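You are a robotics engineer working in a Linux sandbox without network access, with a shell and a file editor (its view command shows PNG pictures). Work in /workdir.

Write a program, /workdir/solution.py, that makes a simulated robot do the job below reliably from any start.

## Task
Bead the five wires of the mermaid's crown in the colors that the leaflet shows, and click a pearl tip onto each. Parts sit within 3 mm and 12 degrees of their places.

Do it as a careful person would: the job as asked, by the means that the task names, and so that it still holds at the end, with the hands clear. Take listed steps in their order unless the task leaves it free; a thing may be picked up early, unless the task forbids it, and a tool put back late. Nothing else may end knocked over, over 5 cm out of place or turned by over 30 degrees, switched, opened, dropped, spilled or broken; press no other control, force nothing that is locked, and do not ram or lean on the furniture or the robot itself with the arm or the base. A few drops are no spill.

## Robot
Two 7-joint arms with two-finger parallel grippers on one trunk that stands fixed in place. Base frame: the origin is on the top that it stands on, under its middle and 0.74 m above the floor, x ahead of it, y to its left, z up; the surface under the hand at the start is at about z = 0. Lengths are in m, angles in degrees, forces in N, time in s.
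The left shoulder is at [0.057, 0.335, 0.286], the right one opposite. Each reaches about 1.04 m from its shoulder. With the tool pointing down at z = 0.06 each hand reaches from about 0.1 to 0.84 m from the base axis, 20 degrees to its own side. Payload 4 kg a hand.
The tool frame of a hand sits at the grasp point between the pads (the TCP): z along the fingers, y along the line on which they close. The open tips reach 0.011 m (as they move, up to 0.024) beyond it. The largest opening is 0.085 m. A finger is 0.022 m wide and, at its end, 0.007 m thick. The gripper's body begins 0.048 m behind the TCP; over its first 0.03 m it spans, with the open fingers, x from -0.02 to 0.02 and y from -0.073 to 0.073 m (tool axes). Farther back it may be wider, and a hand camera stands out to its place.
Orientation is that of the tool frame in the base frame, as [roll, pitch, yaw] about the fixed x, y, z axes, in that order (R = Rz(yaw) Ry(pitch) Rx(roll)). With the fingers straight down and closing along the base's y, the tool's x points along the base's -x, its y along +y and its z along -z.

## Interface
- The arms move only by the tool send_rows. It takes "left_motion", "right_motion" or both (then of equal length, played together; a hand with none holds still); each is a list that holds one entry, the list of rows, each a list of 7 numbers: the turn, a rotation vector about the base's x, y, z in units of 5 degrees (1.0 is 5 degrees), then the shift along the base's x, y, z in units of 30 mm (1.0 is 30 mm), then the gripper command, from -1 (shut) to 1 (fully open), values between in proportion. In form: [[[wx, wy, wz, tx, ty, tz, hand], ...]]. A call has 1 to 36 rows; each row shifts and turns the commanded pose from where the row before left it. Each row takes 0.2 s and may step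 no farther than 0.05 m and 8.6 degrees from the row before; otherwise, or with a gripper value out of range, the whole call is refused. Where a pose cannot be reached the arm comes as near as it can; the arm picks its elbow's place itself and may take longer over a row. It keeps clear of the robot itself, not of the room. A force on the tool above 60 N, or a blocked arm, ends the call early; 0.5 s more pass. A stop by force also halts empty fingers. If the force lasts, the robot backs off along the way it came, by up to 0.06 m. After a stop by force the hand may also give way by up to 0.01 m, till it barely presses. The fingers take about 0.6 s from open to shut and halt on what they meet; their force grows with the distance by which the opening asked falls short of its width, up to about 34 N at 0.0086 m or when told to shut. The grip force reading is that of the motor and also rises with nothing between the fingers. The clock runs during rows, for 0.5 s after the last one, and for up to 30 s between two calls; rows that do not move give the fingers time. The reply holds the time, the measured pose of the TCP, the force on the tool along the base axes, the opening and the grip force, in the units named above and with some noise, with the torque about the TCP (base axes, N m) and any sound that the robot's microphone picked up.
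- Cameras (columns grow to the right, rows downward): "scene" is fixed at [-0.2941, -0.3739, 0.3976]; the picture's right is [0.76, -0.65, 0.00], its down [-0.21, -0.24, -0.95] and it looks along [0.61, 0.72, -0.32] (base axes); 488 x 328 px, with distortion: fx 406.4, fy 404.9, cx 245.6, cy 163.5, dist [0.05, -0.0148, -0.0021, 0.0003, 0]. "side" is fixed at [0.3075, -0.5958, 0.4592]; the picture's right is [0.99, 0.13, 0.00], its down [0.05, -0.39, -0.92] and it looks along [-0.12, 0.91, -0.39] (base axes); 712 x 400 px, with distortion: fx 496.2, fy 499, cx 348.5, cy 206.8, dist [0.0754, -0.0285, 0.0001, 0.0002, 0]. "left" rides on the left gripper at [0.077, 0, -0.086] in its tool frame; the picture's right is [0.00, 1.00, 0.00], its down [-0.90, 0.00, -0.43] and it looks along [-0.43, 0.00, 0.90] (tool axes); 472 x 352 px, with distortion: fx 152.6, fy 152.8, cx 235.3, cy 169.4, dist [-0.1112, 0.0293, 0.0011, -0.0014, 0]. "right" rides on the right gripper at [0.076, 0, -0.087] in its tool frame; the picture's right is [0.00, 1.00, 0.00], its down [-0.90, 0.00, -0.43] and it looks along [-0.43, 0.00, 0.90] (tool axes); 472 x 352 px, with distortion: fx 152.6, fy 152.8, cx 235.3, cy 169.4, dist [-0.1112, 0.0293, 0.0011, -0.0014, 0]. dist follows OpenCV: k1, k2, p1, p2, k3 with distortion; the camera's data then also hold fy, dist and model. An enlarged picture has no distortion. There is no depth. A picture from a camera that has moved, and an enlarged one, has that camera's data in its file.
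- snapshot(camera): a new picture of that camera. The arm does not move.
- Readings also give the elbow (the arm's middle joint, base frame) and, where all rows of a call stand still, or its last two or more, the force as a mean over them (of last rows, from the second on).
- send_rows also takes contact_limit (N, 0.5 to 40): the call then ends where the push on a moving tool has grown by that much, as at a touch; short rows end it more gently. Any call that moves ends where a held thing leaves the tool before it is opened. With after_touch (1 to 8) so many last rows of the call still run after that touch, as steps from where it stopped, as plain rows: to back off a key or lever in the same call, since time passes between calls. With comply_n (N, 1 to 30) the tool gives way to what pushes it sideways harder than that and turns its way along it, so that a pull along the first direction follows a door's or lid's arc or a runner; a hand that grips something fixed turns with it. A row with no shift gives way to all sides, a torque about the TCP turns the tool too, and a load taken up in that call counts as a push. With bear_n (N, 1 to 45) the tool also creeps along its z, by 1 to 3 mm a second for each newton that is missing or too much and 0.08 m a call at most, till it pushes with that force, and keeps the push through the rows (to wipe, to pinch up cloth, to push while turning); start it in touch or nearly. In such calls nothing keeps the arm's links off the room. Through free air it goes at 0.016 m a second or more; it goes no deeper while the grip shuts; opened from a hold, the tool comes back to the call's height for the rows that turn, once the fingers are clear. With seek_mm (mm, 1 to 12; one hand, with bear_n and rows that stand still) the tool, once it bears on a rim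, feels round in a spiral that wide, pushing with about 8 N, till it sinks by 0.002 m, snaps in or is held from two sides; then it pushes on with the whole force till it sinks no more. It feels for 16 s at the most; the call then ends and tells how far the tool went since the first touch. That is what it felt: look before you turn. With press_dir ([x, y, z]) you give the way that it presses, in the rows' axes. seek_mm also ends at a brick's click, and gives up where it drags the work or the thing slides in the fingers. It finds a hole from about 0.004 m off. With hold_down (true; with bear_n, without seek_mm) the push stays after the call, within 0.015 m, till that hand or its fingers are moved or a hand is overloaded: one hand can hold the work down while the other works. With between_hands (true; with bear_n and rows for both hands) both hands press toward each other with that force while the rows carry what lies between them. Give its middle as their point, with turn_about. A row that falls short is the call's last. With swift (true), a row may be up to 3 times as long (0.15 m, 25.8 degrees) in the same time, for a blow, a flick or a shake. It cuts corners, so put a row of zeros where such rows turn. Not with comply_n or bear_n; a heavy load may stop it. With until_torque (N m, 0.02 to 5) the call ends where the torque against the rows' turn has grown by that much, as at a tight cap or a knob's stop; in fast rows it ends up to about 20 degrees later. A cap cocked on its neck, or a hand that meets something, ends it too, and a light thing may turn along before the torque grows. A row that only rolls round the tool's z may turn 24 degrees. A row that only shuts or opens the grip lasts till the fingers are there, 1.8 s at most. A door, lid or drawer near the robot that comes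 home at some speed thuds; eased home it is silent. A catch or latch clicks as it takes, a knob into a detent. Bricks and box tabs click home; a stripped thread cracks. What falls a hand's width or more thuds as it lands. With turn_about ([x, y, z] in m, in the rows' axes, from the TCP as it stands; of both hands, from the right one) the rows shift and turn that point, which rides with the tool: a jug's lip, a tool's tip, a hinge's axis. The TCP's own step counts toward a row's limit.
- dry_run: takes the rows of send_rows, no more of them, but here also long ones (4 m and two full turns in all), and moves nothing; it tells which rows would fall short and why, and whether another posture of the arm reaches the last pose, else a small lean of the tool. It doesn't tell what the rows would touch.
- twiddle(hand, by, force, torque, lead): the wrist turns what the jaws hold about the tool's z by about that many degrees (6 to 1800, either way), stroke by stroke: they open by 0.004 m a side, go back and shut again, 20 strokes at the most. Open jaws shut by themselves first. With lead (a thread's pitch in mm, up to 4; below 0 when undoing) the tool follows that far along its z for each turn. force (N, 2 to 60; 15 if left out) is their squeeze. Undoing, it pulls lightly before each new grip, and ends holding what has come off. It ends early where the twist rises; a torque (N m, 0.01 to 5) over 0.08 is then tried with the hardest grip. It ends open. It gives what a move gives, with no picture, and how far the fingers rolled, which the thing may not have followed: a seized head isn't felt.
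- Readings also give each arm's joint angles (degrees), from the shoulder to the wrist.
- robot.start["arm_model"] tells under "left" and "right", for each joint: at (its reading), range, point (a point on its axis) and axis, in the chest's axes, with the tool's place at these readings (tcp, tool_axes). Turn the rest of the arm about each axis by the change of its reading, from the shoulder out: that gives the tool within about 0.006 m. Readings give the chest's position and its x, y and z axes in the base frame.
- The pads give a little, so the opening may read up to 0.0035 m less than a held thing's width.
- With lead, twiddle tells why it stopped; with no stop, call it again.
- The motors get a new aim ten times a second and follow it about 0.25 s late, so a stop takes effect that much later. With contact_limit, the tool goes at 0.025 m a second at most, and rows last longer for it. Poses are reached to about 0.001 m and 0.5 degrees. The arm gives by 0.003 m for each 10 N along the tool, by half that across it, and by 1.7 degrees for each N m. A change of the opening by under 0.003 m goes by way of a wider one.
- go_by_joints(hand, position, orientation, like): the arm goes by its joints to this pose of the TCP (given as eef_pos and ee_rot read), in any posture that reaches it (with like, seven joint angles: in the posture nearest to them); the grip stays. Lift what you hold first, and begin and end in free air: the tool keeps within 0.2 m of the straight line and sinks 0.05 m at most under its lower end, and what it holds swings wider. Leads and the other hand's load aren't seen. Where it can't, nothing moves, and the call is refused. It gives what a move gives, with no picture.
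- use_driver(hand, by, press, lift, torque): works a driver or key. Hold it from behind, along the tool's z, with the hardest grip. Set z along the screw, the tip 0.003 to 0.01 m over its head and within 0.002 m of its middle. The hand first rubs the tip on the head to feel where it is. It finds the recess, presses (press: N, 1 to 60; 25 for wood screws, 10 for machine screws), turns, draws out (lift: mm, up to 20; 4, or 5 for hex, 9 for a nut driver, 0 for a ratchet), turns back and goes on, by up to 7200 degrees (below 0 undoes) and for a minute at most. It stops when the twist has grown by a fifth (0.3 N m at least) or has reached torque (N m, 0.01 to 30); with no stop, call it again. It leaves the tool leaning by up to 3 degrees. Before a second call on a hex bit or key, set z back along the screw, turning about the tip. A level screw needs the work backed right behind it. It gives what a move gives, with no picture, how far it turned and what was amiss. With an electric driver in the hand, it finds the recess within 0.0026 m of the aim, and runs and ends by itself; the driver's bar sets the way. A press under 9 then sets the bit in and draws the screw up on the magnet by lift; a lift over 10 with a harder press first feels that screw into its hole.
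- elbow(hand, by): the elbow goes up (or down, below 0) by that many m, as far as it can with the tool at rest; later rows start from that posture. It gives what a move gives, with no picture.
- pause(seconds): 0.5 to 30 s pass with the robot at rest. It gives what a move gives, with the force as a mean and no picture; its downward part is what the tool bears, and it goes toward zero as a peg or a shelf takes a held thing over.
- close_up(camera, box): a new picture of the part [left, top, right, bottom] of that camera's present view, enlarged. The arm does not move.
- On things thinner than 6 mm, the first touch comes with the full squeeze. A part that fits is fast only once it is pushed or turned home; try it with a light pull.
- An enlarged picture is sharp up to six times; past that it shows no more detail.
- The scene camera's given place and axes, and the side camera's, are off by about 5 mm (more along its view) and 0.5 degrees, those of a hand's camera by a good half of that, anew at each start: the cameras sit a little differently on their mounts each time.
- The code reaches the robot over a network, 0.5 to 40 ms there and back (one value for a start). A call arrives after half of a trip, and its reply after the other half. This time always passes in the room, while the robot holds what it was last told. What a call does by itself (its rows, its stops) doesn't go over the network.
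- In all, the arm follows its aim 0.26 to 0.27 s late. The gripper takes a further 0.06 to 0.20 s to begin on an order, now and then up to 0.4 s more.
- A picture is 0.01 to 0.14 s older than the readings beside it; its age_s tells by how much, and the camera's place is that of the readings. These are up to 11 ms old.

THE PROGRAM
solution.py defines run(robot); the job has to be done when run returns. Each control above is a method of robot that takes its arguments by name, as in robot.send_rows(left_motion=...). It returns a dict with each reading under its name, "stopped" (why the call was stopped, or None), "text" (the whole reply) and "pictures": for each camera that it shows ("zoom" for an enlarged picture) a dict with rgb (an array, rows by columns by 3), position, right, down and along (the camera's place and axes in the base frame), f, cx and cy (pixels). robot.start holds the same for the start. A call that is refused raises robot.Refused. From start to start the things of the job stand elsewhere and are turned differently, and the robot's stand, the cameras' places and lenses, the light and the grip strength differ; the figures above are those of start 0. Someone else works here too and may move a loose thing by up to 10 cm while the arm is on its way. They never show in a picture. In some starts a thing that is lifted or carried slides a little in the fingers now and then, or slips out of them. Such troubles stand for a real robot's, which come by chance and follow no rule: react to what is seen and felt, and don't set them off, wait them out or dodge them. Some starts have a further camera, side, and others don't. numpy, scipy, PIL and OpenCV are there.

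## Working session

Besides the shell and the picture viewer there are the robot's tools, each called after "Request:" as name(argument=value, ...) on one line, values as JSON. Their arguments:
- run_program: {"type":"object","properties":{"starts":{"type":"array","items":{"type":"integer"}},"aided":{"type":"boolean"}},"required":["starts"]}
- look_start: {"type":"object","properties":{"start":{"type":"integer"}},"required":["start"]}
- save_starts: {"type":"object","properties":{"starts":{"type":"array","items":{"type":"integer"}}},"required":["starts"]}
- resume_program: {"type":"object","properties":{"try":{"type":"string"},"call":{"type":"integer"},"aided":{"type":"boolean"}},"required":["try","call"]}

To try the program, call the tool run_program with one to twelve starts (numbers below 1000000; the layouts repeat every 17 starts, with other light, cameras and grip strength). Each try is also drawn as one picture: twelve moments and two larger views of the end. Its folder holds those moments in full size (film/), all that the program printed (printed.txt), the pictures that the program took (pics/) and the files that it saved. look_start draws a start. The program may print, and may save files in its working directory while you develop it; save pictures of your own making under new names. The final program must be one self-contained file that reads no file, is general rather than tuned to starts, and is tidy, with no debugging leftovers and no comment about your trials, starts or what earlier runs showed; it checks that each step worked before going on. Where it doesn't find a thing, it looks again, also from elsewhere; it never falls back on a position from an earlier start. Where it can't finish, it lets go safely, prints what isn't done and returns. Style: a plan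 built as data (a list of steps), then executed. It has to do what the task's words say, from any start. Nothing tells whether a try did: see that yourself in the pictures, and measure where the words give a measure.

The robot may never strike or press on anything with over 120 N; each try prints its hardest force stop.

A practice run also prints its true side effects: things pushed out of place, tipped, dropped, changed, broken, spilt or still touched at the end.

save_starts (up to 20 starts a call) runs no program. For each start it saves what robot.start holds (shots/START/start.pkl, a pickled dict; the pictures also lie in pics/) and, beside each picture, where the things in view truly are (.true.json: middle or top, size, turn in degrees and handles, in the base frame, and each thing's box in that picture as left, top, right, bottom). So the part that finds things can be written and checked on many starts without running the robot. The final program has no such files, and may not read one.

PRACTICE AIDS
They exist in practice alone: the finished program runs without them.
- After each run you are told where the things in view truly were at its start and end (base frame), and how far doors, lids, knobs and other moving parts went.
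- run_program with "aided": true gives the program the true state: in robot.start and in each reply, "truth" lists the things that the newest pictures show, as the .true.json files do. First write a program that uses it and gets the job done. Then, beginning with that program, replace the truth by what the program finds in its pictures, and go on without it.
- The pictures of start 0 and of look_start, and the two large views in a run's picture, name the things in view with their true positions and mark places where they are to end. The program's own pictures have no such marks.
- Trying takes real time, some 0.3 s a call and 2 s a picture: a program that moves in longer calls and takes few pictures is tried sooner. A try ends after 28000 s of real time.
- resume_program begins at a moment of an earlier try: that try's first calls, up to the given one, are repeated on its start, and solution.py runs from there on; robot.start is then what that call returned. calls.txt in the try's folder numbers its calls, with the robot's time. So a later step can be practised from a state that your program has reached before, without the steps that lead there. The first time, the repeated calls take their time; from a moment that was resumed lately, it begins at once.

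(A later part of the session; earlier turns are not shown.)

```bash
cd /workdir && ls -la . src runs && cat src/a_head.py src/b_vision.py
```

```text
.:
total 156
drwxr-xr-x  8 agent agent  4096 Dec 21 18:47 .
drwxr-xr-x 22 root  root   4096 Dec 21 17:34 ..
-rw-r--r--  1 agent agent 30164 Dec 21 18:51 core.py
-rw-r--r--  1 agent agent  1065 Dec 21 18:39 dev.py
-rw-r--r--  1 agent agent  1441 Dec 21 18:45 dl.py
-rw-r--r--  1 agent agent  3698 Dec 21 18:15 e1.py
-rw-r--r--  1 agent agent  2054 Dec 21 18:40 e2.py
-rw-r--r--  1 agent agent  2757 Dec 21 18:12 eng0.py
-rw-r--r--  1 agent agent  3188 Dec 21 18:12 fitcrown.py
-rw-r--r--  1 agent agent  2623 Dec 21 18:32 fitparts.py
-rw-r--r--  1 agent agent  2151 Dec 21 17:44 lib0.py
-rw-r--r--  1 agent agent   864 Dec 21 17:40 m2.py
-rw-r--r--  1 agent agent   610 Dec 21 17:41 mont.py
-rw-r--r--  1 agent agent   739 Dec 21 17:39 montage.py
drwxr-xr-x  2 agent agent  4096 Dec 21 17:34 pics
drwxr-xr-x 24 agent agent  4096 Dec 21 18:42 runs
drwxr-xr-x 19 agent agent  4096 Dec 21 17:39 shots
-rw-r--r--  1 agent agent 22777 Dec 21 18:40 solution.py
drwxr-xr-x  2 agent agent  4096 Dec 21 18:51 src
drwxr-xr-x  3 agent agent  4096 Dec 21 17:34 start0
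-rw-r--r--  1 agent agent  1971 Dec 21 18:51 t_det.py
-rw-r--r--  1 agent agent  1953 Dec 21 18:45 t_leaf.py
-rw-r--r--  1 agent agent  1471 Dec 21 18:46 t_leaf2.py
-rw-r--r--  1 agent agent   250 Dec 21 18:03 truth.py
drwxr-xr-x  2 agent agent  4096 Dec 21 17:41 v

runs:
total 96
drwxr-xr-x 24 agent agent 4096 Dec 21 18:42 .
drwxr-xr-x  8 agent agent 4096 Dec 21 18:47 ..
drwxr-xr-x  4 agent agent 4096 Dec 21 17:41 002_start0
drwxr-xr-x  4 agent agent 4096 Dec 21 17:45 003_start0
drwxr-xr-x  4 agent agent 4096 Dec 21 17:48 004_start0
drwxr-xr-x  4 agent agent 4096 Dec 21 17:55 005_start0
drwxr-xr-x  4 agent agent 4096 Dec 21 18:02 006_start0
drwxr-xr-x  4 agent agent 4096 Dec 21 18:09 007_start0
drwxr-xr-x  4 agent agent 4096 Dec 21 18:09 007_start13
drwxr-xr-x  4 agent agent 4096 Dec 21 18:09 007_start7
drwxr-xr-x  4 agent agent 4096 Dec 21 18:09 007_start9
drwxr-xr-x  4 agent agent 4096 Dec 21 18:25 008_start0
drwxr-xr-x  4 agent agent 4096 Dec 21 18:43 009_start0
drwxr-xr-x  4 agent agent 4096 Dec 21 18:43 009_start1
drwxr-xr-x  4 agent agent 4096 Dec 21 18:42 009_start11
drwxr-xr-x  4 agent agent 4096 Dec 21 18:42 009_start13
drwxr-xr-x  4 agent agent 4096 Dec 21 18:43 009_start14
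drwxr-xr-x  4 agent agent 4096 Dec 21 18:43 009_start15
drwxr-xr-x  4 agent agent 4096 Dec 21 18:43 009_start3
drwxr-xr-x  4 agent agent 4096 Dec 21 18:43 009_start4
drwxr-xr-x  4 agent agent 4096 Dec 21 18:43 009_start5
drwxr-xr-x  4 agent agent 4096 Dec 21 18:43 009_start6
drwxr-xr-x  4 agent agent 4096 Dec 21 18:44 009_start7
drwxr-xr-x  4 agent agent 4096 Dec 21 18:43 009_start9

src:
total 44
drwxr-xr-x 2 agent agent 4096 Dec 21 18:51 .
drwxr-xr-x 8 agent agent 4096 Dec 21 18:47 ..
-rw-r--r-- 1 agent agent 3111 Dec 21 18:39 a_head.py
-rw-r--r-- 1 agent agent 7724 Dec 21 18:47 b_vision.py
-rw-r--r-- 1 agent agent 3559 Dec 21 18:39 c_crown.py
-rw-r--r-- 1 agent agent 9595 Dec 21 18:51 d_things.py
-rw-r--r-- 1 agent agent 6175 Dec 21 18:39 e_arm.py
"""Bead the mermaid's crown as its leaflet shows and click a pearl tip onto each wire.

Everything is measured with the hand cameras, by fitting the outlines of known shapes to
enlarged pictures.  Lengths are in metres and angles in degrees.
"""
from dataclasses import dataclass, field
from itertools import product
from typing import NamedTuple

import cv2
import numpy as np
from scipy.spatial.transform import Rotation

cv2.setNumThreads(1)
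MM = 1e-3
UP = np.array([0.0, 0.0, 1.0])


# ---------------------------------------------------------------- geometry

def turn(vector):
    """Rotation matrix of a rotation vector given in degrees."""
    return cv2.Rodrigues(np.radians(np.asarray(vector, float)))[0]


def heading(angle):
    """Level unit vectors that point at the given angles."""
    angle = np.radians(angle)
    return np.stack([np.cos(angle), np.sin(angle), np.zeros_like(angle)], -1)


def bearing(vector):
    return np.degrees(np.arctan2(vector[1], vector[0]))


def wrap(angle):
    return (angle + 180) % 360 - 180


def unit(vector):
    return vector / np.linalg.norm(vector, axis=-1, keepdims=True)


def apart(a, b):
    """Level distance between two points."""
    return float(np.hypot(a[0] - b[0], a[1] - b[1]))


def lattice(*values):
    """All combinations of the given coordinate values, one to a row."""
    return np.stack(np.meshgrid(*values, indexing="ij"), -1).reshape(-1, len(values))


def span(reach, step):
    return np.arange(-round(reach / step), round(reach / step) + 1) * step


class Frame(NamedTuple):
    """A place and three axes (the columns of a matrix)."""
    origin: np.ndarray
    axes: np.ndarray

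    def outer(self, points):
        return self.origin + np.asarray(points) @ self.axes.T

    def inner(self, points):
        return (np.asarray(points) - self.origin) @ self.axes

    def carry(self, other):
        return Frame(self.outer(other.origin), self.axes @ other.axes)

    def relative(self, other):
        return Frame(self.inner(other.origin), self.axes.T @ other.axes)

    def nudged(self, change):
        """Shifted along its own axes, tilted about its x and y, then spun about its z."""
        tilt, spin = turn([change[3], change[4], 0]), turn([0, 0, change[5]])
        return self.carry(Frame(np.asarray(change[:3]), tilt @ spin))


class Pose(NamedTuple):
    """A pose of the tool.  Its camera stands towards yaw; a pitch points the fingers that way."""
    x: float
    y: float
    z: float
    yaw: float
    pitch: float

    @property
    def tcp(self):
        return np.array(self[:3])

    @property
    def frame(self):
        return Frame(self.tcp, tool_axes(self.yaw, self.pitch))

    def shifted(self, by):
        return Pose(*(self.tcp + by), self.yaw, self.pitch)

    @staticmethod
    def placing(tool_point, point, yaw, pitch):
        """The pose that brings a point of the tool frame to a point of the room."""
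        return Pose(*(point - tool_axes(yaw, pitch) @ tool_point), yaw, pitch)


def tool_axes(yaw, pitch):
    return turn([0, 0, yaw]) @ np.diag([1.0, -1.0, -1.0]) @ turn([0, pitch, 0])


# ---------------------------------------------------------------- pictures and outline fitting

def camera_frame(picture):
    axes = np.column_stack([picture[name] for name in ("right", "down", "along")])
    return Frame(np.array(picture["position"], float), Rotation.from_matrix(axes).as_matrix())


class View:
    """A picture with the place of its camera, and its edges."""

    def __init__(self, picture, camera=None):
        self.rgb = np.asarray(picture["rgb"])
        self.camera = camera or camera_frame(picture)
        self.focal = np.array([picture["f"], picture.get("fy", picture["f"])])
        self.middle = np.array([picture["cx"], picture["cy"]])
        self.bend = picture.get("dist", (0.0, 0.0))[:2]
        colour = self.rgb.astype(np.float32)
        light = cv2.blur(cv2.blur(colour.mean(2), (61, 61)), (61, 61))
        self.even = cv2.GaussianBlur(colour, (0, 0), 0.9) / (light[..., None] + 25)
        down, right = np.gradient(self.even, axis=(0, 1))
        xx, yy, xy = (cv2.GaussianBlur(t.sum(2), (0, 0), 1.5)
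                      for t in (right * right, down * down, right * down))
        self.grain = np.dstack([xx - yy, 2 * xy]) / (xx + yy + 0.015 ** 2)[..., None]

    def project(self, points, camera=None):
        seen = (camera or self.camera).inner(points)
        flat = np.clip(seen[..., :2] / np.maximum(seen[..., 2:], 1e-3), -2.5, 2.5)
        if any(self.bend):
            spread = (flat ** 2).sum(-1, keepdims=True)
            flat = flat * np.maximum(1 + self.bend[0] * spread + self.bend[1] * spread ** 2, 0.5)
        return flat * self.focal + self.middle

    def point_at(self, pixel, height):
        """Where the ray through a pixel of an enlarged picture meets a level plane."""
        ray = self.camera.axes @ np.append((pixel - self.middle) / self.focal, 1)
        return self.camera.origin + ray * (height - self.camera.origin[2]) / ray[2]

    def shows(self, pixels, margin=3):
        size = np.array(self.rgb.shape[1::-1])
        return ((pixels > margin) & (pixels < size - 1 - margin)).all(-1)

    @staticmethod
    def sample(image, pixels):
        return cv2.remap(image, pixels.astype(np.float32), None, cv2.INTER_LINEAR)

    def levelled(self, height, cell):
        """The same picture as if taken straight down, with square cells on a level plane."""
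        corners = lattice(*([0, size] for size in self.rgb.shape[1::-1]))
        plan = np.array([self.point_at(corner, height) - self.camera.origin for corner in corners])
        low, high = np.clip(plan.min(0), -0.5, 0.5), np.clip(plan.max(0), -0.5, 0.5)
        xs, ys = np.meshgrid(np.arange(low[0], high[0], cell), np.arange(high[1], low[1], -cell))
        pixels = self.project(self.camera.origin + np.dstack([xs, ys, np.full_like(xs, low[2])]))
        rgb = cv2.remap(self.rgb, pixels.astype(np.float32), None, cv2.INTER_LINEAR,
                        borderMode=cv2.BORDER_REPLICATE)
        picture = dict(rgb=rgb, f=-low[2] / cell, cx=-low[0] / cell, cy=high[1] / cell)
        return View(picture, Frame(self.camera.origin, tool_axes(0, 0))), self.shows(pixels)

    def normals(self, points, tangents):
        along = self.project(points + 0.1 * MM * unit(tangents)) - self.project(points)
        return unit(along[:, ::-1] * [1, -1] + 1e-12)

    def agreement(self, points, tangents, shifts):
        """For each shift of an outline, how well the picture's edges run along it (-1 to 1)."""
        x, y = self.normals(points, tangents).T
        wanted = np.column_stack([x * x - y * y, 2 * x * y])
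        blocks = np.array_split(shifts, 1 + len(shifts) * len(points) // 100000)
        return np.concatenate([
            (self.sample(self.grain, self.project(points + block[:, None])) * wanted).sum(2).mean(1)
            for block in blocks])

    def edges(self, pixels, normals, reach):
        """The edge nearest to each pixel along its normal, and how clear that edge is."""
        steps = np.arange(-reach - 1, reach + 1.01, 0.5)
        line = self.sample(self.even, pixels[:, None] + normals[:, None] * steps[:, None])
        slope, steps = np.linalg.norm(line[:, 2:] - line[:, :-2], axis=2), steps[2:-2]
        before, here, after = slope[:, :-2], slope[:, 1:-1], slope[:, 2:]
        peaks = (here >= after) & (here > before)
        best = np.argmax(peaks * np.sqrt(here) * np.exp(-(steps / reach) ** 2), 1)
        a, b, c = (side[np.arange(len(best)), best] for side in (before, here, after))
        offset = steps[best] + 0.25 * np.clip((a - c) / np.minimum(a - 2 * b + c, -1e-9), -1, 1)
        clear = peaks.any(1) * self.shows(pixels) * b ** 2 / (b ** 2 + 0.02 ** 2)
        return pixels + normals * offset[:, None], clear


class Fit(NamedTuple):
    frame: Frame
    score: float
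    mount_change: np.ndarray


def scan(views, outline, frame, shifts):
    """The shift of a shape that suits the views best, and how well it does."""
    total = 0
    for view in views:
        points, tangents = outline(frame.inner(view.camera.origin))
        total = total + view.agreement(frame.outer(points), tangents @ frame.axes.T, shifts)
    return shifts[np.argmax(total)], total.max() / len(views)


def fit(views, outline, frame, leeway, reaches, shifts=None):
    """Draw a shape's outline onto the edges in the views, starting from a frame.

    The leeway tells how far the shape (six numbers) and the camera's mount (six more, if
    given) may be off.  Shifts, one for each view, tell where to begin the search in it.
    """
    leeway = np.pad(np.asarray(leeway, float), (0, 12 - len(leeway)))
    free = np.eye(12)[leeway > 0] * leeway
    change = np.zeros(len(free))

    def drawn(view, points, change):
        values = change @ free
        return view.project(frame.nudged(values[:6]).outer(points), view.camera.nudged(values[6:]))

    def misses(marks, change):
        return np.concatenate([((drawn(view, points, change) - found) * normals).sum(1)
                               for view, points, normals, found, _ in marks])

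    for reach in reaches:
        marks, now = [], frame.nudged((change @ free)[:6])
        for index, view in enumerate(views):
            points, tangents = outline(now.inner(view.camera.origin))
            normals = view.normals(now.outer(points), tangents @ now.axes.T)
            if shifts is None:
                found, clear = view.edges(drawn(view, points, change), normals, reach)
            else:
                found, clear = view.project(now.outer(points) + shifts[index]), np.ones(len(points))
            marks.append((view, points, normals, found, clear))
        clear = np.concatenate([mark[4] for mark in marks])
        miss = misses(marks, change)
        slopes = np.column_stack([(misses(marks, change + step) - miss) / 1e-3
                                  for step in 1e-3 * np.eye(len(change))])
        step, doubt = np.zeros(len(change)), (0.3 + 0.2 * reach if shifts is None else 1e3)
        for _ in range(6):
            weighted = slopes.T * clear / (1 + ((miss + slopes @ step) / doubt) ** 2) ** 2
            step = -np.linalg.solve(weighted @ slopes + np.eye(len(step)), weighted @ miss + change)
        change, shifts = change + step, None
    score = np.mean(clear * np.exp(-misses(marks, change) ** 2))
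    return Fit(frame.nudged((change @ free)[:6]), float(score), (change @ free)[6:])


def ring(radius, height, angles):
    """Points and tangents on a level circle."""
    return radius * heading(angles) + height * UP, heading(angles + 90)


def line(start, end, count):
    return np.linspace(start, end, count), np.tile(np.subtract(end, start), (count, 1))


def joined(pieces):
    return tuple(np.vstack(column) for column in zip(*pieces))
```

```bash
cd /workdir && cat src/c_crown.py src/d_things.py
```

```text
# ---------------------------------------------------------------- the crown
# Its frame lies in the middle of the band, level with the wires' collars, x to the middle wire.

COLLAR_HEIGHT, COLLAR_RADIUS = 40 * MM, 5.65 * MM
BAND_TOP, BAND_INSIDE, BAND_OUTSIDE = -2.2 * MM, 49.65 * MM, 52.35 * MM
STAND_RADIUS, STAND_HEIGHT = 68 * MM, 22 * MM
WIRE_FEET = 51.05 * MM * heading(38.0 * np.arange(-2, 3))
WIRE_LENGTHS = np.array([22, 48, 56, 48, 22]) * MM
WIRE_RADIUS, WIRE_END = 1.33 * MM, 8 * MM


def crown_outline(eye):
    pieces = []
    for foot, length in zip(WIRE_FEET, WIRE_LENGTHS):
        away = bearing(foot - eye)
        points, tangents = ring(COLLAR_RADIUS, 0, away + np.r_[-100:-25:10, 30:101:10])
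        pieces.append((points + foot, tangents))
        if apart(foot, eye) > 0.15 * (eye[2] - length):
            for side in foot + WIRE_RADIUS * heading(away + np.array([-90, 90])):
                pieces.append(line(side + 6 * MM * UP, side + (length - 4 * MM) * UP,
                                   int(length / (2 * MM)) - 3))
    angles = np.arange(0, 360, 3.0)
    points = BAND_INSIDE * heading(angles)
    bare = np.linalg.norm(points[:, None] - WIRE_FEET, axis=2).min(1) > 9 * MM
    facing = ((eye - points) * heading(angles)).sum(1)
    pieces.append(ring(BAND_INSIDE, BAND_TOP, angles[bare & (facing > 5 * MM)]))
    pieces.append(ring(BAND_OUTSIDE, BAND_TOP, angles[bare & (facing < -5 * MM)]))
    return joined(pieces)


def spot_crown(views):
    """Roughly where a warm-coloured ring lies round a dark velvet middle, or None."""
    cell = 4 * MM
    xs, ys = np.arange(0.0, 0.7, cell), np.arange(-0.7, 0.7, cell)
    plane = lattice(xs, ys, [0.025]).reshape(len(xs), len(ys), 3)
    across, along = np.meshgrid(span(0.07, cell), span(0.07, cell))
    radius = np.hypot(across, along)
    masks = [radius < 0.03] + [(radius > 0.048) & (radius < 0.064) & (a * across > 0) & (b * along > 0)
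                               for a, b in product((-1, 1), repeat=2)]
    total = 0
    for view in views:
        red, _, blue = cv2.split(view.sample(view.rgb.astype(np.float32), view.project(plane)))
        warmth = (red - blue) / (red + blue + 10)
        middle, *quarters = (cv2.filter2D(warmth, -1, mask / mask.sum()) for mask in masks)
        total = total + np.maximum(np.sort(quarters, axis=0)[:2].mean(0) - middle, 0) ** 2
    best = np.unravel_index(np.argmax(total), total.shape)
    return plane[best] if total[best] > 0.2 ** 2 else None


def measure_crown(views, near):
    """Fit the crown and the error of the camera's mount to views from several sides."""
    start = np.array([near[0], near[1], COLLAR_HEIGHT])
    coarse, fine = (lattice(span(reach, step), span(reach, step), [0.0])
                    for reach, step in ((20 * MM, 1.5 * MM), (8 * MM, 0.75 * MM)))
    band = Frame(start, np.eye(3))
    middles = [start + scan([view], lambda eye: ring(51 * MM, BAND_TOP, np.arange(0, 360, 5.0)),
                            band, coarse)[0] for view in views]
    nearby = lattice(span(2 * MM, MM), span(2 * MM, MM), [0.0])
    yaw = max(np.arange(0, 360, 2.0), key=lambda yaw: sum(
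        scan([view], crown_outline, Frame(middle, turn([0, 0, yaw])), nearby)[1]
        for view, middle in zip(views[:3], middles)))
    frame = Frame(np.median(middles, axis=0), turn([0, 0, yaw]))
    shifts = [scan([view], crown_outline, frame, fine)[0] for view in views]
    leeway = [0.01, 0.01, MM, 0, 0, 3] + [3 * MM] * 3 + [0.4] * 3
    return fit(views, crown_outline, frame, leeway, (6, 5, 4, 3, 2, 2), shifts)


# ---------------------------------------------------------------- beads and pearl tips
# A part's frame lies in its middle, with z along its hole and towards a tip's point.

class Kind:
    """A sort of part: its hue and its shape, given as rings of (radius, height) in mm."""

    def __init__(self, name, hue, facets, rings, two_ended=True):
        self.name, self.hue, self.facets, self.two_ended = name, hue, facets, two_ended
        rings = np.array(rings + [(r, -z) for r, z in rings if two_ended]) * MM
        self.corners = np.vstack([ring(r, z, np.arange(facets) * 360 / facets)[0] for r, z in rings])
        self.radius, self.height = rings[:, 0].max(), np.ptp(rings[:, 1])

    def outline(self, eye):
        towards = unit(eye)
        across = unit(np.cross(towards, np.eye(3)[np.argmin(abs(towards))]))
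        rays = self.corners - eye
        flat = rays @ np.column_stack([across, np.cross(towards, across)]) / (rays @ towards)[:, None]
        order = cv2.convexHull(flat.astype(np.float32), returnPoints=False)[:, 0]
        order = np.append(order, order[0])
        length = np.append(0, np.cumsum(np.linalg.norm(np.diff(flat[order], axis=0), axis=1)))
        marks, hull = (np.arange(64) + 0.5) / 64 * length[-1], self.corners[order]
        pieces = [(np.column_stack([np.interp(marks, length, column) for column in hull.T]),
                   np.diff(hull, axis=0)[np.searchsorted(length, marks) - 1])]
        if towards[2] < -0.5 or (towards[2] > 0.5 and self.two_ended):
            mouth = np.sign(towards[2]) * (self.height / 2 - 0.6 * MM)
            pieces.append(ring(2.3 * MM, mouth, np.arange(0, 360, 30.0)))
        return joined(pieces)

    def spins(self):
        """The turns about its hole that are worth telling apart."""
        return (0, 180 / self.facets) if self.facets < 20 else (0,)

    def extent(self, axes, direction):
        """How far the part reaches from its middle in a direction."""
        return float(np.max(self.corners @ (axes.T @ direction)))


BEADS = [Kind("purple bead", 263, 8, [(5, 7), (7.5, 4.05)]),
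         Kind("teal bead", 189, 32, [(5.85, 8), (7.3, 5.5), (7.95, 3), (8, 0.5)]),
         Kind("yellow bead", 45, 12, [(6.8, 5), (9, 4.05)]),
         Kind("pink bead", 325, 32, [(4.5, 6), (5.95, 5.2), (6.9, 4), (7, 2)]),
         Kind("green bead", 115, 32, [(4.5, 6), (5.95, 5.2), (6.9, 4), (7, 2)])]
PEARL_TIP = Kind("pearl tip", None, 32, [(5, -9), (6.6, -7), (6.85, -4), (6.9, -1), (6.2, 2),
                                         (5.05, 5), (2.5, 7.6), (0.4, 9)], two_ended=False)
MAT_HEIGHT = 5 * MM


@dataclass(eq=False)
class Part:
    kind: Kind
    frame: Frame
    score: float
    measured: bool = False

    @property
    def tilt(self):
        rise = self.frame.axes[2, 2]
        return np.degrees(np.arccos(min(abs(rise) if self.kind.two_ended else rise, 1)))

    @property
    def underside(self):
        return self.frame.origin[2] - self.kind.extent(self.frame.axes, -UP)


def hue_and_depth(rgb, white):
    """Hue in degrees and saturation from 0 to 1, once the camera's colour cast is taken out."""
    hsv = cv2.cvtColor((rgb / white).astype(np.float32).reshape(-1, 1, 3), cv2.COLOR_RGB2HSV)
    return hsv[:, 0, 0].reshape(rgb.shape[:-1]), hsv[:, 0, 1].reshape(rgb.shape[:-1])


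def white_of(view):
    pixels = view.rgb.reshape(-1, 3).astype(float)
    return np.median(pixels[pixels.sum(1) >= np.percentile(pixels.sum(1), 70)], axis=0)


def kind_by_colour(view, middle, white):
    """The sort of part that has the colour seen round a point, or None."""
    spots = middle + lattice(span(4 * MM, MM), span(4 * MM, MM), [0.0]) @ view.camera.axes.T
    colours = view.sample(view.rgb, view.project(spots)[None])[0] / white
    deepest = np.argsort(np.ptp(colours, axis=1))[len(colours) // 2:]
    hue, depth = hue_and_depth(colours[deepest].mean(0), 1.0)
    if depth < 0.2:
        return PEARL_TIP
    return next((kind for kind in BEADS if abs(wrap(hue - kind.hue)) < 17), None)


def settle_part(views, kind, middle, axes, reach, rises, leeway):
    """Fit a part in a given attitude, searched for within a reach of a point."""
    step = 3 * np.linalg.norm(middle - views[0].camera.origin) / views[0].focal[0]
    step = min(step, MM)
    shift, _ = scan(views, kind.outline, Frame(middle, axes),
                    lattice(span(reach, step), span(reach, step), rises))
    fits = (fit(views, kind.outline, Frame(middle + shift, axes @ turn([0, 0, spin])), leeway,
                np.array([1.0, 0.75, 0.6, 0.5]) * max(2.5, 0.9 * MM * 3 / step))
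            for spin in kind.spins())
    best = max(fits, key=lambda found: found.score)
    return Part(kind, best.frame, best.score)


def spot_parts(view, white, usable):
    """The parts in a picture taken from above.  usable tells which points of it may be trusted."""
    cell = 0.7 * MM
    plan, shown = view.levelled(8 * MM, cell)
    across, down = np.meshgrid(span(11 * MM, cell), span(11 * MM, cell))
    weight = np.exp(-((np.hypot(across, down) - 7.5 * MM) / (1.2 * MM)) ** 2)
    twice = 2 * np.arctan2(down, across)
    roundness = sum(cv2.filter2D(plan.grain[..., index], -1, weight * wave(twice) / weight.sum())
                    for index, wave in enumerate((np.cos, np.sin)))
    inside = cv2.erode(shown.astype(np.uint8), np.ones((25, 25)), borderValue=0) > 0
    peaks = (roundness == cv2.dilate(roundness, np.ones((21, 21)))) & (roundness > 0.45) & inside
    parts = []
    for row, column in np.argwhere(peaks):
        middle = plan.point_at(np.array([column, row]), 8 * MM)
        kind = kind_by_colour(view, middle, white)
        if kind and usable(middle):
            part = settle_part([view], kind, middle, np.eye(3), 4 * MM, [0.0], [2 * MM, 2 * MM, 0, 0, 0, 0])
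            if kind_by_colour(view, part.frame.origin, white) is kind:
                parts.append(part)
    return parts


# ---------------------------------------------------------------- the leaflet and the wall
# The leaflet's frame lies in the middle of its lower edge, x to its right and y up the page.

PAGE_HALF, PAGE_HEIGHT, PAGE_SLOPE = 0.212, 0.303, 60.0
PANEL, PANEL_CORNER = np.array([0.1015, 0.1313]), np.array([-0.203, 0.0084])
BEAD_PANELS = [(1, 1), (2, 1), (3, 1), (0, 0)]


def leaflet_outline(_eye):
    left, bottom = PANEL_CORNER
    top = bottom + 2 * PANEL[1]
    uprights = [(x, 0, PAGE_HEIGHT) for x in (-PAGE_HALF, PAGE_HALF)]
    uprights += [(left + k * PANEL[0], bottom, top) for k in range(5)]
    return joined([line((x, low, 0), (x, high, 0), 14) for x, low, high in uprights]
                  + [line((left, y, 0), (-left, y, 0), 20)
                     for y in (0, bottom + PANEL[1], top, PAGE_HEIGHT)])


def find_leaflet(view, crown):
    """The leaflet that leans behind the crown."""
    def leaning(yaw, origin):
        return Frame(origin, turn([0, 0, yaw - 90]) @ turn([PAGE_SLOPE, 0, 0]))

    start = np.array([crown[0] + 0.18, crown[1], 2 * MM])
    shifts = lattice(span(0.09, 4 * MM), span(0.16, 4 * MM), [0.0])
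    trials = {yaw: scan([view], leaflet_outline, leaning(yaw, start), shifts) for yaw in span(24, 1.5)}
    yaw = max(trials, key=lambda yaw: trials[yaw][1])
    return fit([view], leaflet_outline, leaning(yaw, start + trials[yaw][0]),
               [5 * MM] * 3 + [1.0] * 3, (5, 4, 3, 2))


def panel_points(leaflet, panel, step):
    """The points of a panel's drawing, below its list of parts, as rows of an upright picture."""
    across, up = np.meshgrid(np.arange(0, PANEL[0], step), np.arange(0.1, 0.01, -step))
    corner = PANEL_CORNER + PANEL * panel
    return leaflet.outer(np.dstack([corner[0] + across, corner[1] + up, np.zeros_like(up)]))


def new_beads(view, leaflet, panel):
    """The beads that a panel draws in full colour, as (distance from its left edge, kind)."""
    step = 0.5 * MM
    drawing = view.sample(view.rgb, view.project(panel_points(leaflet, panel, step)))
    hue, depth = hue_and_depth(drawing, np.percentile(drawing, 75, axis=(0, 1)))
    beads = []
    for kind in BEADS:
        inked = ((abs(wrap(hue - kind.hue)) < 20) & (depth > 0.5)).astype(np.uint8)
        solid = cv2.morphologyEx(inked, cv2.MORPH_OPEN, np.ones((9, 9), np.uint8))
        _, _, sizes, middles = cv2.connectedComponentsWithStats(solid)
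        beads += [(middle[0] * step, kind) for size, middle in zip(sizes[1:], middles[1:])
                  if size[cv2.CC_STAT_AREA] * step ** 2 > (6 * MM) ** 2]
    return sorted(beads, key=lambda bead: bead[0])


def read_pattern(layers):
    """(wire, kind) in the leaflet's order, or None if the beads read do not fill the wires."""
    columns = np.array([place for place, _ in layers[0]])
    if len(columns) != len(WIRE_FEET):
        return None
    pattern = [(int(np.argmin(abs(columns - place))), kind) for layer in layers for place, kind in layer]
    heights = [sum(kind.height for on, kind in pattern if on == wire) for wire in range(len(columns))]
    return pattern if np.all(abs(WIRE_LENGTHS - WIRE_END - heights) < 3 * MM) else None


def find_wall(views, crown):
    """The long straight edge where the table ends on the left, as a frame with y into the wall."""
    start = np.array([crown[0], crown[1], 0.0])
    shifts = lattice([0.0], np.arange(0.35, 0.8, 3 * MM), [0.0])
    trials = {yaw: scan(views, lambda _eye: line((-0.25, 0, 0), (0.3, 0, 0), 60),
                        Frame(start, turn([0, 0, yaw])), shifts) for yaw in span(20, 0.5)}
    yaw = max(trials, key=lambda yaw: trials[yaw][1])
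    return Fit(Frame(start + trials[yaw][0], turn([0, 0, yaw])), trials[yaw][1], None)
```

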